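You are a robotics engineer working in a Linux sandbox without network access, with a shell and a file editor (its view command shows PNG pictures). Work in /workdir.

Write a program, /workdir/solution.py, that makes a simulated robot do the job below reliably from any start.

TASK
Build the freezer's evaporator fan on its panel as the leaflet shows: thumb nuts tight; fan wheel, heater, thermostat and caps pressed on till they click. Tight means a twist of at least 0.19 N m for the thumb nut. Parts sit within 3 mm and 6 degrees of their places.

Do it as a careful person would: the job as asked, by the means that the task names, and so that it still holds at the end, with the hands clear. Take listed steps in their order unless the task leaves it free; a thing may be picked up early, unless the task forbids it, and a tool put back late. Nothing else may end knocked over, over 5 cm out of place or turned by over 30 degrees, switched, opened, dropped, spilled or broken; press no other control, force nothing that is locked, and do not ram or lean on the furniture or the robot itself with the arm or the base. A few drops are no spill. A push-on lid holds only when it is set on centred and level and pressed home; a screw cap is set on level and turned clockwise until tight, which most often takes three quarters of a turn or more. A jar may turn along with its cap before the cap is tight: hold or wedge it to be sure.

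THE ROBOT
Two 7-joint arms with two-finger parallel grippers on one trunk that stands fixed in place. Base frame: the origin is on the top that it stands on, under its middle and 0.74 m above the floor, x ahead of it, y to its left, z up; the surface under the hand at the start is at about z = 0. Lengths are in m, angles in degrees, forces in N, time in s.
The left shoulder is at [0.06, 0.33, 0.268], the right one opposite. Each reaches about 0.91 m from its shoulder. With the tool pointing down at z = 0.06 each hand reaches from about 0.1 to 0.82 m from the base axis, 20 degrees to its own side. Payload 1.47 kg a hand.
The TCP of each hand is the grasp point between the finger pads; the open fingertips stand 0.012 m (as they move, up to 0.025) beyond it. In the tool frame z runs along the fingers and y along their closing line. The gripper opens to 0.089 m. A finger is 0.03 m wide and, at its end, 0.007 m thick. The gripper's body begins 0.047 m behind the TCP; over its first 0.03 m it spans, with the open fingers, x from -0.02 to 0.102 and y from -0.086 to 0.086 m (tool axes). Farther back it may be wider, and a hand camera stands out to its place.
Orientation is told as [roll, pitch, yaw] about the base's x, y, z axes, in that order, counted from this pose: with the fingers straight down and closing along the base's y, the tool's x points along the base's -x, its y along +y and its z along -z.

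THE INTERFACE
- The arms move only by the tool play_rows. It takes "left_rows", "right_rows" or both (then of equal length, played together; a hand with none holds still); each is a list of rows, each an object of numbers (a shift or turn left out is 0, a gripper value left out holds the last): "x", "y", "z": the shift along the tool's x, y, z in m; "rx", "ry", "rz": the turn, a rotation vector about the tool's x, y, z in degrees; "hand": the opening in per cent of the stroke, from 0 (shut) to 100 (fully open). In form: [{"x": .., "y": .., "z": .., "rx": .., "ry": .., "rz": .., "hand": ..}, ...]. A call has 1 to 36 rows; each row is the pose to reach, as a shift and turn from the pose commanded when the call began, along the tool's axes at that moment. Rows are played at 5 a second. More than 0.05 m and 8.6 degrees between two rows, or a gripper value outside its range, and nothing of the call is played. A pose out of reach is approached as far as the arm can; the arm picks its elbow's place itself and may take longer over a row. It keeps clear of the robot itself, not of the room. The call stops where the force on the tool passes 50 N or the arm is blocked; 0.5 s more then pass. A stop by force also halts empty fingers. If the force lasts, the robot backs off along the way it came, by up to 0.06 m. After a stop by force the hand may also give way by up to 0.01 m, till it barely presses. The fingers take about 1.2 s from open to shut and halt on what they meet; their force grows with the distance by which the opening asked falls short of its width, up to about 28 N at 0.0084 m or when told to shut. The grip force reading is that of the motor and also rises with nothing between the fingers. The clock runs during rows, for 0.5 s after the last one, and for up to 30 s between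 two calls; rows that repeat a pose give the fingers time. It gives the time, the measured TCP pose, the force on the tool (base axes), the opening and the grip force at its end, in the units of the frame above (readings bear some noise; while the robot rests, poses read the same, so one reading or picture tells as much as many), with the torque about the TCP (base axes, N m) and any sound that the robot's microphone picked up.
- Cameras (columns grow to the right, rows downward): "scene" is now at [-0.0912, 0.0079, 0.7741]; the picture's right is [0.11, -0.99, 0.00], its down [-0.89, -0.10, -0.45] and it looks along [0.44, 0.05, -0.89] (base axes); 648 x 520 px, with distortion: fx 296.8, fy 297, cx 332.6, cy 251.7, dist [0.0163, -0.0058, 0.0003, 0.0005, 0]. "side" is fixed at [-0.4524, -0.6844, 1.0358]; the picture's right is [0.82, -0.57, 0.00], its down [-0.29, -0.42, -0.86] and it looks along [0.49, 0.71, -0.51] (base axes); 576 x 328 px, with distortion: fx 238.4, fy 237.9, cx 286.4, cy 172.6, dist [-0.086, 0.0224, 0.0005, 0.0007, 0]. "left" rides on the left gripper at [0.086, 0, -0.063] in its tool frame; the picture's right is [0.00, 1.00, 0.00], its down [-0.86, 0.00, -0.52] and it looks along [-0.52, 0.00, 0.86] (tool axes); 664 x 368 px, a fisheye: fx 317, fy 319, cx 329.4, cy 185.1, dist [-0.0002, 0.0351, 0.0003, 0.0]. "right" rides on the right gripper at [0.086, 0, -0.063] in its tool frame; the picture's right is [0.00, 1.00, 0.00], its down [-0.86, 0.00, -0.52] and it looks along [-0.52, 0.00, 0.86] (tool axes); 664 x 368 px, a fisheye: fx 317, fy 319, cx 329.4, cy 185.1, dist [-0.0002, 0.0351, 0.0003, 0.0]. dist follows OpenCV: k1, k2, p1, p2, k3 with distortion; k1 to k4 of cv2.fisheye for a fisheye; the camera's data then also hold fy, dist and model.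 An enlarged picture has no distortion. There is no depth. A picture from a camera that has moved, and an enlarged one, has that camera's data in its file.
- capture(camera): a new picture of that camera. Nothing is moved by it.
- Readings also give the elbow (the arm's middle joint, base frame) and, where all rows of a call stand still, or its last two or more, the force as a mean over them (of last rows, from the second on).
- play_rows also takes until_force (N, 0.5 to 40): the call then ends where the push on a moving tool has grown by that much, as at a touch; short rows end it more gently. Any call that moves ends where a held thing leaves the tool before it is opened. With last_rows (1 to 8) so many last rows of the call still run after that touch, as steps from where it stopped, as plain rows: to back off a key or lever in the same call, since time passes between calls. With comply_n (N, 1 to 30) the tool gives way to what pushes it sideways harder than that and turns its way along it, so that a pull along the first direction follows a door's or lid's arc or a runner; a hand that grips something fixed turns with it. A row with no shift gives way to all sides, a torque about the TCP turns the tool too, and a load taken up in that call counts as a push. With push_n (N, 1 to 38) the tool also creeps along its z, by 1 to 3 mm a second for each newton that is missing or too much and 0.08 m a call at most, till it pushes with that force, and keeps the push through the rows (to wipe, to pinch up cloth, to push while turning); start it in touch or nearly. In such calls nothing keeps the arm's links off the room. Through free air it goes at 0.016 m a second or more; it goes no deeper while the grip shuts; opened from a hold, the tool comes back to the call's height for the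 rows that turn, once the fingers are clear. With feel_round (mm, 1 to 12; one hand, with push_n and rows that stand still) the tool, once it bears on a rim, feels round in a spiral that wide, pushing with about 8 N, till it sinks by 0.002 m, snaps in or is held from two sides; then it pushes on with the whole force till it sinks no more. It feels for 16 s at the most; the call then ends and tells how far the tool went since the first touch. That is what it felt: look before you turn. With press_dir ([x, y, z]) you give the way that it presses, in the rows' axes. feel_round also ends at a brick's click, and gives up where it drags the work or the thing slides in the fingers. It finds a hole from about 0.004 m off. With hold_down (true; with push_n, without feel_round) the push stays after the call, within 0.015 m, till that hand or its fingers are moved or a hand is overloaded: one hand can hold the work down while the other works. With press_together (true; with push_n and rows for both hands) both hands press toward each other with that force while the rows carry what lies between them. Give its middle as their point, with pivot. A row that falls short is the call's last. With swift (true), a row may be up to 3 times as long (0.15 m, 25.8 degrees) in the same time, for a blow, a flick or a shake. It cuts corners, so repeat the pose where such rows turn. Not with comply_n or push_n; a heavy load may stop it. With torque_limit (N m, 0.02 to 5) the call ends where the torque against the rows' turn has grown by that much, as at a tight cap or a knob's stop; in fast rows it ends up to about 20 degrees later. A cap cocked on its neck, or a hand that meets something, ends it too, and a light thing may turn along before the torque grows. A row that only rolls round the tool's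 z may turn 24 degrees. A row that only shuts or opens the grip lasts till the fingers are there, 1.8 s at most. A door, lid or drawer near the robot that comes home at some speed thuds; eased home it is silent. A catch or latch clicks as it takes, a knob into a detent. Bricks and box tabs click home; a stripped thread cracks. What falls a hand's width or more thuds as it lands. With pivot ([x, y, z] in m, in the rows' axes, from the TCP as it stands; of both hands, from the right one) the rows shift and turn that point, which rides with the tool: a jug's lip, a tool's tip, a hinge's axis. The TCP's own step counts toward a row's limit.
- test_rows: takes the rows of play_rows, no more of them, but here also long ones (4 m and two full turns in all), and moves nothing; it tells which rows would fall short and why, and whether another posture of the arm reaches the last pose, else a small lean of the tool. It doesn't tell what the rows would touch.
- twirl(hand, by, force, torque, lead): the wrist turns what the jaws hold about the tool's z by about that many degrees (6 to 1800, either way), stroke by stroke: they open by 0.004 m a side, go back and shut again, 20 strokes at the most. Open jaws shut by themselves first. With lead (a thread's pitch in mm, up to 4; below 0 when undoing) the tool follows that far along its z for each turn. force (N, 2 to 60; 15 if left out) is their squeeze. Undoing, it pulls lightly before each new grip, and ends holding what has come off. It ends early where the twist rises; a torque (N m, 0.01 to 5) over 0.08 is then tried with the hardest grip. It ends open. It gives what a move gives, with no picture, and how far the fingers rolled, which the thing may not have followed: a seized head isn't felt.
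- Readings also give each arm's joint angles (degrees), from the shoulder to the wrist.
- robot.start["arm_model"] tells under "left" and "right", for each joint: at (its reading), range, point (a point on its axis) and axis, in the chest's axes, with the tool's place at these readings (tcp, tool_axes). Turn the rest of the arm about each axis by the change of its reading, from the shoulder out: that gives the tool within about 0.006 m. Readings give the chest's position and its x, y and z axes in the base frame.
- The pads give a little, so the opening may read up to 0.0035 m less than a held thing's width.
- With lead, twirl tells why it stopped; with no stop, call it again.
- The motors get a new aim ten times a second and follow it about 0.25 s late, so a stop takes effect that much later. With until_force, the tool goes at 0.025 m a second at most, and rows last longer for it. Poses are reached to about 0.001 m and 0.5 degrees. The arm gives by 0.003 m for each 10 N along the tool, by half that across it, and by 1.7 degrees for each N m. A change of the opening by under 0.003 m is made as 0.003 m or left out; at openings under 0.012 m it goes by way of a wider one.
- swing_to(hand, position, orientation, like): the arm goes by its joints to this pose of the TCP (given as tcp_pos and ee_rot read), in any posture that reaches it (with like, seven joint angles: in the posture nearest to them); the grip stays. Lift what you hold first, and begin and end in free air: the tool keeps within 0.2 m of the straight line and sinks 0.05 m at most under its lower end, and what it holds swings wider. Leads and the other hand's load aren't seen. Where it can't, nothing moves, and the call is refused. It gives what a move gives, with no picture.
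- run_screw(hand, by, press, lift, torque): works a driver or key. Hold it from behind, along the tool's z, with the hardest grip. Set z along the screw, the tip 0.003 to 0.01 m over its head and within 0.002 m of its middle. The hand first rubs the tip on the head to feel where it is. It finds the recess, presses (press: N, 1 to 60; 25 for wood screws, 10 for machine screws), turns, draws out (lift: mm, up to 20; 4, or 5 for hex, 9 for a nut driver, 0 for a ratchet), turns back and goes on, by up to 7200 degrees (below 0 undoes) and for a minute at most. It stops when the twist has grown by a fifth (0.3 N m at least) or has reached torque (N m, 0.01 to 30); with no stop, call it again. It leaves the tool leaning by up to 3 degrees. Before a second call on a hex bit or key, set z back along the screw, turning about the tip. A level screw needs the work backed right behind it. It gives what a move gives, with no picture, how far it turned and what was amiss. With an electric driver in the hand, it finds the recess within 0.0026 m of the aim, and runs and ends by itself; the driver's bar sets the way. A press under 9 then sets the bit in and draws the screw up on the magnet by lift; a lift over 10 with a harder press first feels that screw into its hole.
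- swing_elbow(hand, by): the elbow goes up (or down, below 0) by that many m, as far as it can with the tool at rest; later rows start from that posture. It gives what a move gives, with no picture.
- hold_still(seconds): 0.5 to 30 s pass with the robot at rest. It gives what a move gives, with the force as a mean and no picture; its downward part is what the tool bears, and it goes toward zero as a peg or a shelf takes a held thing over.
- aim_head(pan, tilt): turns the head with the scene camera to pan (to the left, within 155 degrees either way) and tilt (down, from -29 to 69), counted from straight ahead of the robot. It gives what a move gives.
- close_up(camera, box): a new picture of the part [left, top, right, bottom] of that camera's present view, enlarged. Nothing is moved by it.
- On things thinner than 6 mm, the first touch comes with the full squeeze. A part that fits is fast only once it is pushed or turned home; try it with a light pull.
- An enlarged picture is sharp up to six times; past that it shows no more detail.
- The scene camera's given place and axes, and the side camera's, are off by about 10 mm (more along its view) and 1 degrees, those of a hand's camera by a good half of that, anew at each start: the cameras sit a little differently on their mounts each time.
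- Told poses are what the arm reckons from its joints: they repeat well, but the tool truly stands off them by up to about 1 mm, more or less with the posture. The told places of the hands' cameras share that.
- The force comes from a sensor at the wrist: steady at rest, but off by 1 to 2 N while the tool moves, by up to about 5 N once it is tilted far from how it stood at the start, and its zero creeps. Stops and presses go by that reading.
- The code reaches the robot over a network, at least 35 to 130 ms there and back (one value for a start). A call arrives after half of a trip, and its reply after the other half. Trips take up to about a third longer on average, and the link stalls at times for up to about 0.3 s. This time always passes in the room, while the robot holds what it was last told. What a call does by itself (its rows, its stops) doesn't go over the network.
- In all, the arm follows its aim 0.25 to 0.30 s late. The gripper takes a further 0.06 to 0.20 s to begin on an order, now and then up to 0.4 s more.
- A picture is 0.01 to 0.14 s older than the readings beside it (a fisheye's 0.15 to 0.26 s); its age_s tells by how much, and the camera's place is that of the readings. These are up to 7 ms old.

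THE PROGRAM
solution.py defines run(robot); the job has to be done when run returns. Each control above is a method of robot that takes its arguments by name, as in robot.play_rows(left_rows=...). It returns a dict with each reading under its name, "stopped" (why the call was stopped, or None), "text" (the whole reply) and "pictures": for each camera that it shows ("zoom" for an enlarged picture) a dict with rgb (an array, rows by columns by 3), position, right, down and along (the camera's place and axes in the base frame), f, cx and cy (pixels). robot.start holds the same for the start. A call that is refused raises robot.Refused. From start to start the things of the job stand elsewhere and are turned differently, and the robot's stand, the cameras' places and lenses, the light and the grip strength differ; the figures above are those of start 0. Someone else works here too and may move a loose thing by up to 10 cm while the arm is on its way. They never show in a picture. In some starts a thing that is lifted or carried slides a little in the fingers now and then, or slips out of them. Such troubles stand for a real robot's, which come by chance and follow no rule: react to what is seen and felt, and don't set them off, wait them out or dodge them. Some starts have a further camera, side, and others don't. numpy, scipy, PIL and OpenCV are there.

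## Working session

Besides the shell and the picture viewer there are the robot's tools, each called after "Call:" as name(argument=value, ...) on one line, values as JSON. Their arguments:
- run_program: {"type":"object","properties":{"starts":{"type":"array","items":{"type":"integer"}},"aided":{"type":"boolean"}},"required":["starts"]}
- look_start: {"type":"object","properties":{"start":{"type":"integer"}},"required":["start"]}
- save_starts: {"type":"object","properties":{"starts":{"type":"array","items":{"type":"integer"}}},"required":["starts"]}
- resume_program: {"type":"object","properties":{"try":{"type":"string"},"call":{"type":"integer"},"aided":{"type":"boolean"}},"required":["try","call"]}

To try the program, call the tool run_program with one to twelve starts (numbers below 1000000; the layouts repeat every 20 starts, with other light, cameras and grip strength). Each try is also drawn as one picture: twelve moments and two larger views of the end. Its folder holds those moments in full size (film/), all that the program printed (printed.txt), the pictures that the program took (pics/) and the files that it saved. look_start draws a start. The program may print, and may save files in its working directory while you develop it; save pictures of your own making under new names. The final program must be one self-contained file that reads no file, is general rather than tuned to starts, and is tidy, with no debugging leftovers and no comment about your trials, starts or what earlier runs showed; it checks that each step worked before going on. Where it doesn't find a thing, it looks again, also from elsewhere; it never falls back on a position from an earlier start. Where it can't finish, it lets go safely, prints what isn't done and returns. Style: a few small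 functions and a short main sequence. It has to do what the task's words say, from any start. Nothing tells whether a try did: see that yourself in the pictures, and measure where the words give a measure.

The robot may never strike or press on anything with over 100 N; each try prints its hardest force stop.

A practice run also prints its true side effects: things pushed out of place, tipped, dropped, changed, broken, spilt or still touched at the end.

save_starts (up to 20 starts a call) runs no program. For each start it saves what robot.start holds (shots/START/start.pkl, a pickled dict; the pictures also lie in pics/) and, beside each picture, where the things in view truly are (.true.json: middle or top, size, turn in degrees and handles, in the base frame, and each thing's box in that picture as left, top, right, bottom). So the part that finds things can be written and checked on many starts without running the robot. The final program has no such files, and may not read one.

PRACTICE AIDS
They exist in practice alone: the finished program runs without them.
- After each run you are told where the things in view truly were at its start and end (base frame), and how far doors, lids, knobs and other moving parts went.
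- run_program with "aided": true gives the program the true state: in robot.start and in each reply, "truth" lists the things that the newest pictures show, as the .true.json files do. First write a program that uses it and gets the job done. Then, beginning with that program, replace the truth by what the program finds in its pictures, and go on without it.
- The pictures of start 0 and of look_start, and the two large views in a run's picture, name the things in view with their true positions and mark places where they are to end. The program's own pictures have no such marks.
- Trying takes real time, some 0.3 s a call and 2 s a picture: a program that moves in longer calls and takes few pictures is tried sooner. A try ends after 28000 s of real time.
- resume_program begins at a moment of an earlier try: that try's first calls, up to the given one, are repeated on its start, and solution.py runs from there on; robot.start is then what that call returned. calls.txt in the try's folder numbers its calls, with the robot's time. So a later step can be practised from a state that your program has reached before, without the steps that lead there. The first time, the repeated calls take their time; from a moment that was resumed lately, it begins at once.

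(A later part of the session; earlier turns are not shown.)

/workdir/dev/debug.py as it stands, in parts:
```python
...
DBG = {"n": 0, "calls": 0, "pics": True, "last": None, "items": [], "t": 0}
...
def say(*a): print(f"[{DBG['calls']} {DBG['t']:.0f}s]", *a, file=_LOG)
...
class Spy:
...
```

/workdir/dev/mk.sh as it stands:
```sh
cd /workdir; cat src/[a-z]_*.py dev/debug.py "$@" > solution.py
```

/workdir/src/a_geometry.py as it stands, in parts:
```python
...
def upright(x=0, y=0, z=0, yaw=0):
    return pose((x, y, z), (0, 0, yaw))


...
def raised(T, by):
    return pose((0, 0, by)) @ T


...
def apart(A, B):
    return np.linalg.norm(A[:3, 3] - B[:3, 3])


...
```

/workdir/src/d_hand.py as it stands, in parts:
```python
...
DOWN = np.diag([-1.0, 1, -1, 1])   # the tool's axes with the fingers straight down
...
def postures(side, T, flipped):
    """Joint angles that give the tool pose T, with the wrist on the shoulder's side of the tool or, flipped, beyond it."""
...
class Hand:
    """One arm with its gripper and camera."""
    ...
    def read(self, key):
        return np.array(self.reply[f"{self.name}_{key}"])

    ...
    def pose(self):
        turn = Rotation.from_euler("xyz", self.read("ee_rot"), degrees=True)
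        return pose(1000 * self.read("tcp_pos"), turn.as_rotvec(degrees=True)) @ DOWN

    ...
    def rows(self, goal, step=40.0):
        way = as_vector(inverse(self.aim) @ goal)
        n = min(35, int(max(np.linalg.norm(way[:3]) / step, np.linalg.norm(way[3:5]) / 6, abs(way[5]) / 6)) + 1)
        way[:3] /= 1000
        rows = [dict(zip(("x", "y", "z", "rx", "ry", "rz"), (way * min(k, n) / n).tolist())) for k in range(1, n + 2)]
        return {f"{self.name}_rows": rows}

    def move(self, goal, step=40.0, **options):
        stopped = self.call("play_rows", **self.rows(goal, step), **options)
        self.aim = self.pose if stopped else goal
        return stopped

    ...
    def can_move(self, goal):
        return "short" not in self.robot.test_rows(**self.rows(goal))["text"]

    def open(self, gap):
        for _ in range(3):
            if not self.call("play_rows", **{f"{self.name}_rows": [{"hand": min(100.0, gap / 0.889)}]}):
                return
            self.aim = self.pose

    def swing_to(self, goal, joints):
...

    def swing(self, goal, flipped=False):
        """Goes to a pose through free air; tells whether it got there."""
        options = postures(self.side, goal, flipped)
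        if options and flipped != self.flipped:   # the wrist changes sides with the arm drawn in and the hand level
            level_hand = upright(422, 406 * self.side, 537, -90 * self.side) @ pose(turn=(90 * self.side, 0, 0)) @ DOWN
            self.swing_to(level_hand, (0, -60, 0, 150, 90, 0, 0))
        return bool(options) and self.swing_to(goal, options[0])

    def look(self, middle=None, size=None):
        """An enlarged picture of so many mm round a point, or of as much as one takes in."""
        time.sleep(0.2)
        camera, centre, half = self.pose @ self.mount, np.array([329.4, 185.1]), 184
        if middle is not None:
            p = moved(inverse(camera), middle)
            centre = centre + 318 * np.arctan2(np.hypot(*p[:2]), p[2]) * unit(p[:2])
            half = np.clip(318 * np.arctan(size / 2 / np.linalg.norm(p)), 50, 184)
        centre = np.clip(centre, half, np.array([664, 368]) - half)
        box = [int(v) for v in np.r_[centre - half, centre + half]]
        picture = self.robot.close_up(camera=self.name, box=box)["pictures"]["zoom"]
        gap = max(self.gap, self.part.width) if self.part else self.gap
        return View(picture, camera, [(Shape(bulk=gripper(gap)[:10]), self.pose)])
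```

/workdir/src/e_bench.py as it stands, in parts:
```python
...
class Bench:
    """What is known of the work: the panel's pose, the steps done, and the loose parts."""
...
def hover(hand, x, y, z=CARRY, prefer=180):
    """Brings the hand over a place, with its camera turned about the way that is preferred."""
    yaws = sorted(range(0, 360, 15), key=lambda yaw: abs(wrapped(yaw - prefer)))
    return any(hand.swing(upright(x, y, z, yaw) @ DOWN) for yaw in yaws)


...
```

```bash
cd /workdir; python3 - <<'EOF'
f='src/d_hand.py'
s=open(f).read()
a=s.index('    def swing(self'); b=s.index('    def look(self')
s=s[:a]+'''    def change_sides(self):
        """Takes the wrist to the tool's other side, with the arm drawn in and the hand raised."""
        s = self.side
        stages = [(pose((430.8, 330 * s, 501.9), (96.7, 0, -151.8)), (0, -60, 0, 150, 0, 25, 0)),
                  (pose((366.6, 389.2 * s, 374.6), (17.8 * s, -64.3, -11.3 * s)), (0, -60, 0, 150, 160, -25, 0))]
        for T, joints in stages[::-1 if self.flipped else 1]:
            self.swing_to(T @ DOWN, joints)

    def swing(self, goal, flipped=False):
        """Goes to a pose through free air; tells whether it got there."""
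        options = postures(self.side, goal, flipped)
        if options and flipped != self.flipped:
            self.change_sides()
        if not options or flipped != self.flipped:
            return False
        return self.swing_to(goal, options[0]) or self.can_move(goal) and not self.move(goal)

'''+s[b:]
open(f,'w').write(s)
EOF
cat > dev/e7.py <<'EOF'
def run(robot):
    robot = Spy(robot); DBG["moves"] = False
    left, right = Hand(robot, "left"), Hand(robot, "right"); bench = Bench()
    def J(h): return np.round(h.read("joint angles")).astype(int)
    def at(h, r, az, z, turn):
        a = az * h.side
        return upright(60 + r * np.cos(np.radians(a)), 330 * h.side + r * np.sin(np.radians(a)), z, a + turn * h.side) @ DOWN
    hover(left, 240, 520, 300, 180); hover(right, 240, -520, 300, 180)
    for h in (left, right):
        for r0, az0, r, az, turn in ((160, 20, 300, -45, 60), (130, -10, 380, -60, 0), (200, 50, 460, -45, 100), (150, -40, 400, -70, 140), (110, 0, 440, -50, -40)):
            g = at(h, r0, az0, 245, 30); ok = h.swing(g, True)
            say(h.name, "PICK", r0, az0, ok, J(h), [h.can_move(at(h, r0, az0, z, 30)) for z in (32,)])
            if ok:
                say("   yaws", [t for t in range(-180, 180, 30) if postures(h.side, at(h, r0, az0, 32, t), True) and "short" not in robot.r.test_rows(**h.rows(at(h, r0, az0, 32, t)))["text"]])
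            g = at(h, r, az, 245, turn); ok = h.can_move(g)
            if ok: h.move(g)
            say("   GLIDE", r, az, ok, J(h), apart(h.pose, g), [np.round(q) for q in postures(h.side, g, True)[:1]], h.can_move(at(h, r, az, 160, turn)), h.can_move(at(h, r, az, 90, turn)))
            if r in (380, 460):
                ok = h.swing(at(h, r, az, 245, 180), False); say("   BACK", ok, J(h))
        hover(h, 240, 520 * h.side, 300, 180); say("PARK", J(h))
EOF
sh dev/mk.sh dev/e7.py
```

```text
(no output)
```

Call:
run_program(starts=[3])

```text
start 3: the program ran to its end; ended at 139 s after 162 calls; force stops 0; side effects: none; picture: runs/017_start3/film.png
truly, at the start (base frame, m): fan panel middle [0.294, 0.031, 0.073], turned -87.0 degrees; motor bush middle [0.312, 0.434, 0.011], turned -81.0 degrees; motor bush middle [0.321, 0.377, 0.011], turned -81.0 degrees; fan motor middle [0.367, 0.298, 0.053], turned -81.0 degrees; long spacer middle [0.371, 0.445, 0.032], turned -81.0 degrees; long spacer middle [0.379, 0.39, 0.032], turned -81.0 degrees; motor strap middle [0.221, 0.301, 0.009], turned -81.0 degrees; fan guard middle [0.376, -0.24, 0.012], turned -90.0 degrees; red grommet middle [0.251, -0.379, 0.01], turned -62.0 degrees; red grommet middle [0.238, -0.332, 0.01], turned -115.0 degrees; red grommet middle [0.221, -0.298, 0.01], turned -90.0 degrees; red grommet middle [0.184, -0.296, 0.01], turned 157.0 degrees; thumb nut middle [0.255, 0.422, 0.011], turned -81.0 degrees; thumb nut middle [0.2, 0.414, 0.011], turned -81.0 degrees; evaporator fan wheel middle [0.22, -0.214, 0.019], turned -90.0 degrees; push cap middle [0.271, 0.339, 0.014], turned -81.0 degrees
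truly, at the end (base frame, m): fan panel middle [0.294, 0.031, 0.073], turned -87.0 degrees; motor bush middle [0.312, 0.434, 0.011], turned -81.0 degrees; motor bush middle [0.321, 0.377, 0.011], turned -81.0 degrees; fan motor middle [0.367, 0.298, 0.053], turned -81.0 degrees; long spacer middle [0.371, 0.445, 0.032], turned -81.0 degrees; long spacer middle [0.379, 0.39, 0.032], turned -81.0 degrees; motor strap middle [0.221, 0.301, 0.009], turned -81.0 degrees; fan guard middle [0.376, -0.24, 0.012], turned -90.0 degrees; red grommet middle [0.251, -0.379, 0.01], turned -62.0 degrees; red grommet middle [0.238, -0.332, 0.01], turned -115.0 degrees; red grommet middle [0.221, -0.298, 0.01], turned -90.0 degrees; red grommet middle [0.184, -0.296, 0.01], turned 157.0 degrees; thumb nut middle [0.255, 0.422, 0.011], turned -81.0 degrees; thumb nut middle [0.2, 0.414, 0.011], turned -81.0 degrees; evaporator fan wheel middle [0.22, -0.214, 0.019], turned -90.0 degrees; push cap middle [0.271, 0.339, 0.014], turned -81.0 degrees
```

```bash
cd /workdir; cat runs/017_start3/printed.txt; cut -c1-250 runs/017_start3/log.txt
```

```text
[6 14s] left PICK 160 20 True [ 23 -38 -24 144 165 -72  59] [True]
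[6 14s]    yaws [30, 60]
[10 18s]    GLIDE 300 -45 True [ 92  -6 -44 119 175 -66  66] 0.5521468485011979 [array([135., -25., -71., 120., 155., -70.,  90.])] True True
[12 20s] test left hand would fall short: row 1, 2, 3, 4, 5, 6, 7 (row 1: the arm would meet the robot's body; short by 0.027 m and 0.0 degrees; no clear posture reaches the last pose from here; it does with the to
[12 20s] left PICK 130 -10 True [ 48 -43 -18 148 167 -74  58] [False]
[12 20s]    yaws []
[13 20s] test left hand would fall short: row 14, 15 (row 14: joint 1 at its end (1 is at the shoulder); short by 0.015 m and 4.0 degrees; another posture of the arm reaches the last pose)
[14 20s] test left hand would fall short: row 14, 15 (row 14: joint 1 at its end (1 is at the shoulder); short by 0.023 m and 6.0 degrees; another posture of the arm reaches the last pose)
[15 20s] test left hand would fall short: row 13, 14, 15 (row 13: joint 1 at its end (1 is at the shoulder); short by 0.017 m and 4.0 degrees; another posture of the arm reaches the last pose)
[15 20s]    GLIDE 380 -60 False [ 48 -43 -18 148 167 -74  58] 313.18931876318663 [array([  2.,  30.,  81., 102., 150., -75.,  30.])] False False
[18 30s]    BACK True [ 58 -18   2 132   0  66   0]
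[22 40s] left PICK 200 50 True [  2 -32 -34 138 162 -70  59] [True]
[22 40s]    yaws [-150, -120, -90, -60, -30, 0, 30, 60, 90, 120]
[23 40s] test left hand would fall short: row 13, 14 (row 13: joint 1 at its end (1 is at the shoulder); short by 0.03 m and 2.0 degrees; another posture of the arm reaches the last pose)
[24 40s] test left hand would fall short: row 14, 15 (row 14: joint 1 at its end (1 is at the shoulder); short by 0.024 m and 1.0 degrees; another posture of the arm reaches the last pose)
[25 40s] test left hand would fall short: row 14, 15 (row 14: joint 1 at its end (1 is at the shoulder); short by 0.022 m and 1.0 degrees; another posture of the arm reaches the last pose)
[25 40s]    GLIDE 460 -45 False [  2 -32 -34 138 162 -70  59] 517.1389153105758 [array([  7.,  43.,  69.,  79., 140., -84., 130.])] False False
[28 50s]    BACK True [ 42  -2   3 117   0  65   0]
[32 60s] test left hand would fall short: row 4, 5, 6, 7 (row 4: the arm would meet the robot's body; short by 0.027 m and 0.0 degrees; another posture of the arm reaches the last pose)
[32 60s] left PICK 150 -40 True [ 80 -39 -21 146 166 -72  58] [False]
[32 60s]    yaws [60]
[33 60s] test left hand would fall short: row 12, 13, 14, 15 (row 12: joint 1 at its end (1 is at the shoulder); short by 0.02 m and 6.0 degrees; another posture of the arm reaches the last pose)
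[34 60s] test left hand would fall short: row 11, 12, 13, 14, 15 (row 11: joint 1 at its end (1 is at the shoulder); short by 0.014 m and 4.0 degrees; another posture of the arm reaches the last pose)
[35 60s] test left hand would fall short: row 10, 11, 12, 13, 14, 15 (row 10: joint 1 at its end (1 is at the shoulder); short by 0.007 m and 2.0 degrees; another posture of the arm reaches the last pose)
[35 60s]    GLIDE 400 -70 False [ 80 -39 -21 146 166 -72  58] 280.0675520787277 [] False False
[36 60s] test left hand would fall short: row 2, 3, 4, 5, 6, 7, 8 (row 2: the arm would meet the robot's body; short by 0.022 m and 4.0 degrees; no clear posture reaches the last pose from here)
[36 60s] left PICK 110 0 False [ 80 -39 -21 146 166 -72  58] [False]
[37 60s] test left hand would fall short: row 13, 14, 15 (row 13: joint 1 at its end (1 is at the shoulder); short by 0.014 m and 4.0 degrees; another posture of the arm reaches the last pose)
[38 60s] test left hand would fall short: row 13, 14, 15 (row 13: joint 1 at its end (1 is at the shoulder); short by 0.012 m and 3.0 degrees; another posture of the arm reaches the last pose)
[39 60s] test left hand would fall short: row 13, 14, 15 (row 13: joint 1 at its end (1 is at the shoulder); short by 0.018 m and 4.0 degrees; another posture of the arm reaches the last pose)
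[39 60s]    GLIDE 440 -50 False [ 80 -39 -21 146 166 -72  58] 293.4397766430648 [array([  8.,  39.,  70.,  86., 143., -81., -10.])] False False
[42 70s] PARK [-48 -44   1 142   1  82 -48]
[44 72s] REFUSED swing_to {'hand': 'right', 'position': [0.36660000000000004, -0.3892, 0.37460000000000004], 'orientation': [-40.70090813224556, -58.39916744040191, 36.195885727029356]} it found no way there; nothing moved
[45 72s] test right hand would fall short: row 19, 20 (row 19: joint 2, 4 at its end (1 is at the shoulder); short by 0.027 m and 7.0 degrees; another posture of the arm reaches the last pose)
[45 72s] right PICK 160 20 False [  0 -60   0 150   0  26   0] [False]
[49 79s]    GLIDE 300 -45 True [  76  -39  -25  145  -16   72 -104] 0.5835183176912037 [array([135., -25., -71., 120., 155., -70.,  90.])] True True
[53 88s] test right hand would fall short: row 1, 2, 3, 4, 5, 6, 7 (row 1: the arm would meet the robot's body; short by 0.027 m and 0.0 degrees; no clear posture reaches the last pose from here; it does with the t
[53 88s] right PICK 130 -10 True [ 48 -43 -18 149 167 -74  58] [False]
[53 88s]    yaws []
[54 88s] test right hand would fall short: row 14, 15 (row 14: joint 1 at its end (1 is at the shoulder); short by 0.015 m and 4.0 degrees; another posture of the arm reaches the last pose)
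[55 88s] test right hand would fall short: row 14, 15 (row 14: joint 1 at its end (1 is at the shoulder); short by 0.023 m and 6.0 degrees; another posture of the arm reaches the last pose)
[56 88s] test right hand would fall short: row 13, 14, 15 (row 13: joint 1 at its end (1 is at the shoulder); short by 0.017 m and 4.0 degrees; another posture of the arm reaches the last pose)
[56 88s]    GLIDE 380 -60 False [ 48 -43 -18 149 167 -74  58] 312.7579857727033 [array([  2.,  30.,  81., 102., 150., -75.,  30.])] False False
[59 97s]    BACK True [ 58 -18   2 132   1  65   0]
[63 106s] right PICK 200 50 True [  2 -32 -34 138 162 -70  59] [True]
[63 106s]    yaws [-150, -120, -90, -60, -30, 0, 30, 60, 90, 120]
[64 106s] test right hand would fall short: row 13, 14 (row 13: joint 1 at its end (1 is at the shoulder); short by 0.03 m and 2.0 degrees; another posture of the arm reaches the last pose)
[65 106s] test right hand would fall short: row 14, 15 (row 14: joint 1 at its end (1 is at the shoulder); short by 0.024 m and 1.0 degrees; another posture of the arm reaches the last pose)
[66 106s] test right hand would fall short: row 14, 15 (row 14: joint 1 at its end (1 is at the shoulder); short by 0.022 m and 1.0 degrees; another posture of the arm reaches the last pose)
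[66 106s]    GLIDE 460 -45 False [  2 -32 -34 138 162 -70  59] 517.518382250612 [array([  7.,  43.,  69.,  79., 140., -84., 130.])] False False
[69 117s]    BACK True [ 41  -2   4 117   0  66   0]
[73 127s] test right hand would fall short: row 4 (row 4: the arm would meet the robot's body; short by 0.022 m and 0.0 degrees; another posture of the arm reaches the last pose)
[73 127s] right PICK 150 -40 True [ 80 -39 -22 146 166 -72  57] [False]
[73 127s]    yaws [60]
[74 127s] test right hand would fall short: row 12, 13, 14, 15 (row 12: joint 1 at its end (1 is at the shoulder); short by 0.02 m and 6.0 degrees; another posture of the arm reaches the last pose)
[75 127s] test right hand would fall short: row 11, 12, 13, 14, 15 (row 11: joint 1 at its end (1 is at the shoulder); short by 0.014 m and 4.0 degrees; another posture of the arm reaches the last pose)
[76 127s] test right hand would fall short: row 10, 11, 12, 13, 14, 15 (row 10: joint 1 at its end (1 is at the shoulder); short by 0.007 m and 2.0 degrees; another posture of the arm reaches the last pose)
[76 127s]    GLIDE 400 -70 False [ 80 -39 -22 146 166 -72  57] 280.2505866608748 [] False False
[77 127s] test right hand would fall short: row 2, 3, 4, 5, 6, 7, 8 (row 2: the arm would meet the robot's body; short by 0.021 m and 4.0 degrees; no clear posture reaches the last pose from here)
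[77 127s] right PICK 110 0 False [ 80 -39 -22 146 166 -72  57] [False]
[78 127s] test right hand would fall short: row 13, 14, 15 (row 13: joint 1 at its end (1 is at the shoulder); short by 0.016 m and 4.0 degrees; another posture of the arm reaches the last pose)
[79 127s] test right hand would fall short: row 13, 14, 15 (row 13: joint 1 at its end (1 is at the shoulder); short by 0.012 m and 3.0 degrees; another posture of the arm reaches the last pose)
[80 127s] test right hand would fall short: row 13, 14, 15 (row 13: joint 1 at its end (1 is at the shoulder); short by 0.018 m and 4.0 degrees; another posture of the arm reaches the last pose)
[80 127s]    GLIDE 440 -50 False [ 80 -39 -22 146 166 -72  57] 293.4885444425657 [array([  8.,  39.,  70.,  86., 143., -81., -10.])] False False
[82 132s] REFUSED swing_to {'hand': 'right', 'position': [0.4308, -0.33, 0.5019], 'orientation': [0.020727020555643114, 64.99609612048685, -179.96746264921578]} it found no way there; nothing moved
[85 139s] PARK [-45 -44  -1 142  -1  82 -30]
```

```bash
cd /workdir; ls; ls src dev runs; wc -l src/*; cat src/a_geometry.py src/b_vision.py
```

```text
dev
log.txt
pics
runs
shots
solution.py
src
start0
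viz
dev:
Ts.pkl
base.py
debug.py
e1.py
e2.py
e3.py
e4.py
e5.py
e6.py
e7.py
fitmotor.py
fitpanel.py
fitparts.py
fitparts2.py
h0.py
kin.py
kin_.py
lib.py
mk.sh
mont.py
motor.pkl
reach.py
res.py
th.pkl
th2.pkl
tri.py

runs:
002_start3
003_start3
004_start3
005_start3
006_start3
007_start1
008_start19
008_start3
008_start8
009_start3
010_start3
011_start3
012_start3
013_start3
014_start3
015_start3
016_start3
017_start3

src:
a_geometry.py
b_vision.py
c_parts.py
d_hand.py
e_bench.py
f_work.py
   64 src/a_geometry.py
  221 src/b_vision.py
  111 src/c_parts.py
  164 src/d_hand.py
  161 src/e_bench.py
  189 src/f_work.py
  910 total
"""Builds the evaporator fan on its panel, step by step as the leaflet shows.

All lengths in this file are in mm and all angles in degrees; poses are 4x4 matrices.
Things are found by fitting the edges of simple solid models to the hand cameras' pictures.
"""
import time
from collections import namedtuple
from dataclasses import dataclass

import cv2
import numpy as np
from scipy.optimize import least_squares
from scipy.spatial.transform import Rotation


# ---------------------------------------------------------------- poses

def pose(at=(0, 0, 0), turn=(0, 0, 0)):
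    """The pose with this place and this rotation vector."""
    T = np.eye(4)
    T[:3, :3] = Rotation.from_rotvec(np.array(turn, float), degrees=True).as_matrix()
    T[:3, 3] = at
    return T


def upright(x=0, y=0, z=0, yaw=0):
    return pose((x, y, z), (0, 0, yaw))


def inverse(T):
    return np.linalg.inv(T)


def moved(T, points):
    return np.asarray(points, float) @ T[:3, :3].T + T[:3, 3]


def raised(T, by):
    return pose((0, 0, by)) @ T


def as_vector(T):
    """Shift and rotation vector of a pose, as six numbers."""
    return np.r_[T[:3, 3], Rotation.from_matrix(T[:3, :3]).as_rotvec(degrees=True)]


def yaw_of(T):
    return np.degrees(np.arctan2(T[1, 0], T[0, 0]))


def tilt_of(T):
    return np.degrees(np.arccos(np.clip(T[2, 2], -1, 1)))


def wrapped(angle, period=360):
    return (angle + period / 2) % period - period / 2


def apart(A, B):
    return np.linalg.norm(A[:3, 3] - B[:3, 3])


def unit(v):
    return v / np.maximum(np.linalg.norm(v, axis=-1, keepdims=True), 1e-9)


# ---------------------------------------------------------------- solid models

class Shape:
    """Upright cylinders (x, y, r, z0, z1; with a top radius after them, cones) and boxes
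    (x0, x1, y0, y1, z0, z1), with further edges that are circles (x, y, r, z), lines (from, to) or
    wire hoops (r, z, wire radius). Bulk is cylinders and boxes that only hide and obstruct."""

    def __init__(self, cylinders=(), boxes=(), circles=(), lines=(), hoops=(), bulk=()):
        self.cones = [(*c, c[2])[:6] for c in cylinders]
        self.cylinders = [(x, y, min(r0, r1), z0, z1) for x, y, r0, z0, z1, r1 in self.cones]
        self.cylinders += [b for b in bulk if len(b) == 5]
        self.boxes = list(boxes) + [b for b in bulk if len(b) == 6]
        self.circles, self.hoops = list(circles), list(hoops)
        for x, y, r0, z0, z1, r1 in self.cones:
            self.circles += [(x, y, r0, z0), (x, y, r1, z1)]
        self.lines = list(lines)
        for x0, x1, y0, y1, z0, z1 in boxes:
            ring = [(x0, y0), (x1, y0), (x1, y1), (x0, y1)]
            for a, b in zip(ring, ring[1:] + ring[:1]):
                self.lines += [((*a, z0), (*b, z0)), ((*a, z1), (*b, z1)), ((*a, z0), (*a, z1))]

    def edges(self, eye, step):
        """Points along the edges and outlines seen from eye, with the edges' directions."""
        lines, points, directions = list(self.lines), [], []
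        for x, y, r0, z0, z1, r1 in self.cones:
            grazing = (r0 + (r1 - r0) * (eye[2] - z0) / (z1 - z0)) / max(np.hypot(eye[0] - x, eye[1] - y), 0.01)
            for side in (-1, 1) if abs(grazing) < 1 else ():
                a = np.arctan2(eye[1] - y, eye[0] - x) + side * np.arccos(grazing)
                lines.append([(x + r * np.cos(a), y + r * np.sin(a), z) for r, z in ((r0, z0), (r1, z1))])
        for a, b in np.array(lines, float).reshape(-1, 2, 3):
            n = int(np.linalg.norm(b - a) / step + 0.37) + 1
            points.append(a + np.outer((np.arange(n) + 0.5) / n, b - a))
            directions.append(np.tile(unit(b - a), (n, 1)))
        wires = [(0, 0, r, z, side * wire) for r, z, wire in self.hoops for side in (-1, 1)]
        for x, y, r, z, wire in [(*circle, 0) for circle in self.circles] + wires:
            a = np.linspace(0, 2 * np.pi, int(6.3 * r / step) + 6, endpoint=False)
            ring = np.c_[x + r * np.cos(a), y + r * np.sin(a), np.full_like(a, z)]
            directions.append(np.c_[-np.sin(a), np.cos(a), np.zeros_like(a)])
            points.append(ring + wire * unit(np.cross(directions[-1], eye - ring)) if wire else ring)
        return np.vstack(points), np.vstack(directions)

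    def hides(self, points, eye, grow):
        """Which points lie behind a solid, grown by so much all round."""
        ray = eye - points
        ray[np.abs(ray) < 1e-6] = 1e-6
        hidden = np.zeros(len(points), bool)
        for box in self.boxes:
            low, high = np.array(box[::2]) - grow, np.array(box[1::2]) + grow
            t0, t1 = (low - points) / ray, (high - points) / ray
            hidden |= np.minimum(np.maximum(t0, t1).min(1), 1) > np.maximum(np.minimum(t0, t1).max(1), 0)
        flat = (ray[:, :2] ** 2).sum(1)
        for x, y, r, z0, z1 in self.cylinders:
            offset = points[:, :2] - (x, y)
            mid = -(offset * ray[:, :2]).sum(1) / flat
            half = np.sqrt(np.maximum(mid ** 2 - ((offset ** 2).sum(1) - (r + grow) ** 2) / flat, 0))
            t0, t1 = (z0 - grow - points[:, 2]) / ray[:, 2], (z1 + grow - points[:, 2]) / ray[:, 2]
            enter = np.maximum(np.maximum(mid - half, np.minimum(t0, t1)), 0)
            hidden |= np.minimum(np.minimum(mid + half, np.maximum(t0, t1)), 1) > enter
        return hidden

    def distances(self, points):
        """How near the points come to each of its solids (below 0: inside it)."""
        gaps = [np.maximum(np.array(b[::2]) - points, points - np.array(b[1::2])) for b in self.boxes]
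        gaps += [np.c_[np.hypot(points[:, 0] - x, points[:, 1] - y) - r,
                       np.maximum(z0 - points[:, 2], points[:, 2] - z1)] for x, y, r, z0, z1 in self.cylinders]
        return np.array([(np.linalg.norm(np.maximum(gap, 0), axis=1) + np.minimum(gap.max(1), 0)).min() for gap in gaps])


class Lying(Shape):
    """A shape whose cylinders lie along y instead of standing."""
    SWAP = [0, 2, 1]

    def edges(self, eye, step):
        return tuple(a[:, self.SWAP] for a in super().edges(eye[self.SWAP], step))

    def hides(self, points, eye, grow):
        return super().hides(points[:, self.SWAP], eye[self.SWAP], grow)

    def distances(self, points):
        return super().distances(points[:, self.SWAP])


# ---------------------------------------------------------------- pictures

Fit = namedtuple("Fit", "pose share count information")


class View:
    """An undistorted picture, the camera's pose, and the (shape, pose) pairs that block its sight."""

    def __init__(self, picture, camera, blockers=()):
        self.rgb = picture["rgb"].astype(np.float32)
        self.lens = np.array([[picture["f"], 0, picture["cx"]], [0, picture["f"], picture["cy"]], [0, 0, 1]])
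        self.camera, self.blockers, self.maps = camera, list(blockers), {}
        smooth = cv2.GaussianBlur(16 * np.sqrt(self.rgb + 8), (0, 0), 1.1)
        self.slopes = [cv2.Sobel(smooth, -1, dx, 1 - dx, scale=1 / 8) for dx in (1, 0)]
        self.grain = max(0.25, float(np.median(np.linalg.norm(self.slopes[0], axis=2))))

    def project(self, points):
        seen = moved(inverse(self.camera), points) @ self.lens.T
        return seen[:, :2] / np.maximum(seen[:, 2:], 1), seen[:, 2]

    def shows(self, points, others=(), grow=0.6):
        pixels, depth = self.project(points)
        shown = (depth > 20) & (pixels > 4).all(1) & (pixels < np.array(self.rgb.shape[1::-1]) - 5).all(1)
        for shape, T in [*self.blockers, *others]:
            if shown.any():
                back = inverse(T)
                shown[shown] = ~shape.hides(moved(back, points[shown]), moved(back, self.camera[:3, 3]), grow)
        return shown

    def edges(self, shape, T, step, others=()):
        """The shape's visible edge points: base frame places, pixels, and normals in the picture."""
        eye = moved(inverse(T), self.camera[:3, 3])
        points, directions = shape.edges(eye, step)
        open_ = ~shape.hides(points, eye, -0.2)
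        points, directions = moved(T, points[open_]), directions[open_] @ T[:3, :3].T
        shown = self.shows(points, others)
        points, directions = points[shown], directions[shown]
        pixels = self.project(points)[0]
        along = unit(self.project(points + 0.1 * directions)[0] - pixels)
        return points, pixels, np.c_[-along[:, 1], along[:, 0]]

    def nearest_edges(self, pixels, normals, reach):
        """For each pixel: how far along its normal the likeliest edge lies, and how strong it is."""
        steps = np.arange(-np.ceil(reach) - 1, np.ceil(reach) + 2)
        along = np.c_[normals[:, 1], -normals[:, 0]]
        spots = pixels[:, None] + steps[None, :, None] * normals[:, None]
        sx, sy = (sum(sample(s, spots + k * along[:, None]) for k in (-1.5, 0, 1.5)) / 3 for s in self.slopes)
        nx, ny = normals[:, 0, None, None], normals[:, 1, None, None]
        across = np.linalg.norm(sx * nx + sy * ny, axis=2)
        strength = (across - 1.5 * np.linalg.norm(sx * ny - sy * nx, axis=2))[:, 1:-1] / self.grain
        peak = (across[:, 1:-1] >= across[:, :-2]) & (across[:, 1:-1] > across[:, 2:]) & (strength > 2)
        merit = peak * np.log1p(np.maximum(strength, 0)) * np.exp(-0.7 * (steps[1:-1] / reach) ** 2)
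        rows, best = np.arange(len(pixels)), merit.argmax(1)
        a, b, c = (across[rows, best + k] for k in range(3))
        offset = steps[best + 1] + np.clip(0.5 * (a - c) / np.minimum(a - 2 * b + c, -1e-6), -0.5, 0.5)
        return offset, strength[rows, best] * peak[rows, best]

    def edge_maps(self, width):
        """For each of twelve directions, a picture of where such edges are, spread by width pixels."""
        if width not in self.maps:
            self.maps[width] = []
            for a in np.arange(12) * np.pi / 12:
                c, s = float(np.cos(a)), float(np.sin(a))
                across = np.linalg.norm(self.slopes[0] * c + self.slopes[1] * s, axis=2)
                along = np.linalg.norm(self.slopes[1] * c - self.slopes[0] * s, axis=2)
                edge = np.clip(((across - 2 * along) / self.grain - 1.5) / 5, 0, 1)
                self.maps[width].append(cv2.blur(cv2.dilate(edge, np.ones((width, width), np.uint8)), (width, width)))
        return self.maps[width]

    def colour(self, points):
        return np.median(sample(self.rgb, self.project(points)[0][None])[0], axis=0)


def sample(image, pixels):
    return cv2.remap(image, pixels.astype(np.float32), None, cv2.INTER_LINEAR)


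def fit(views, shape, start, slack, reach=3.0, others=(), frame=None):
    """Moves a shape from the pose start till its edges lie on those of the pictures.

    slack is how far it may well shift along and turn about the axes of frame (six numbers);
    reach is how far edges are looked for at first. share tells how much of the outline was found."""
    frame = pose(start[:3, 3]) if frame is None else frame
    T, prior = start, np.diag(1 / np.square(np.array(slack, float)))
    for narrowing in (1, 1, 0.7, 0.5, 0.35, 0.25, 0.15, 0.1, 0, 0):
        slopes, errors, weights, hits = [], [], [], []
        for view in views:
            scale = view.lens[0, 0] / apart(view.camera, T)
            points, pixels, normals = view.edges(shape, T, 6 / scale, others)
            if len(points) < 4:
                continue
            span = max(2.5, reach * scale * narrowing)
            offset, strength = view.nearest_edges(pixels, normals, span)
            shifts = [((view.project(points + 0.01 * axis)[0] - pixels) * normals).sum(1) / 0.01 for axis in frame[:3, :3].T]
            pull = np.array(shifts).T
            slopes.append(np.c_[pull, np.radians(np.cross(moved(inverse(frame), points), pull))])
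            errors.append(offset)
            weights.append(np.minimum(strength / 8, 1) / (1 + (offset / (0.35 * span)) ** 2) / (0.6 * span) ** 2)
            hits.append((strength > 0) & (np.abs(offset) < max(1.3, 0.3 * scale)))
        if not slopes:
            return Fit(T, 0.0, 0, prior)
        J, e, w, hit = np.vstack(slopes), np.concatenate(errors), np.concatenate(weights), np.concatenate(hits)
        so_far = as_vector(inverse(frame) @ T @ inverse(start) @ frame)
        information = J.T @ (J * w[:, None]) + prior
        total = so_far + np.linalg.solve(information, J.T @ (w * e) - prior @ so_far)
        T = frame @ pose(total[:3], total[3:]) @ inverse(frame) @ start
    return Fit(T, float(hit.mean()), len(hit), information)


def search(view, shape, stance, middle, radius, yaws, cell, others=(), most=4):
    """Slides a shape, held in the pose stance, over the table; returns the best (score, pose) pairs."""
    scale = view.lens[0, 0] / apart(view.camera, upright(*middle) @ stance)
    maps = view.edge_maps(2 * int(max(1, 0.7 * cell * scale)) + 1)
    n = int(radius / cell) + 1
    camera = view.lens @ inverse(view.camera)[:3]
    best, best_yaw = np.zeros((2, 2 * n + 1, 2 * n + 1), np.float32)
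    for yaw in yaws:
        T = upright(*middle, 0, yaw) @ stance
        eye = moved(inverse(T), view.camera[:3, 3])
        points, directions = shape.edges(eye, max(2, cell))
        keep = np.flatnonzero(~shape.hides(points, eye, -0.2))
        for other, place in others:
            keep = keep[~other.hides(moved(inverse(place), points[keep]), moved(inverse(place), eye), 0)]
        keep = keep[np.linspace(0, len(keep) - 1, min(len(keep), 120)).astype(int)]
        points = moved(T, points[keep])
        along = view.project(points + 0.1 * directions[keep] @ T[:3, :3].T)[0] - view.project(points)[0]
        bins = np.round(np.arctan2(along[:, 0], -along[:, 1]) / np.pi * 12).astype(int) % 12
        score, warp = np.zeros_like(best), np.c_[camera[:, :2] * cell, np.zeros(3)]
        for warp[:, 2], b in zip((points - (n * cell, n * cell, 0)) @ camera[:, :3].T + camera[:, 3], bins):
            score += cv2.warpPerspective(maps[b], warp, score.shape, flags=cv2.WARP_INVERSE_MAP)
        score /= len(points)
        best_yaw[score > best] = yaw
        best = np.maximum(best, score)
    rows, cols = np.nonzero((best >= cv2.dilate(best, np.ones((7, 7), np.uint8))) & (best > 0.2))
    order = np.argsort(-best[rows, cols])[:most]
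    return [(best[r, c], upright(middle[0] + (c - n) * cell, middle[1] + (r - n) * cell, 0, best_yaw[r, c]) @ stance)
            for r, c in zip(rows[order], cols[order])]
```

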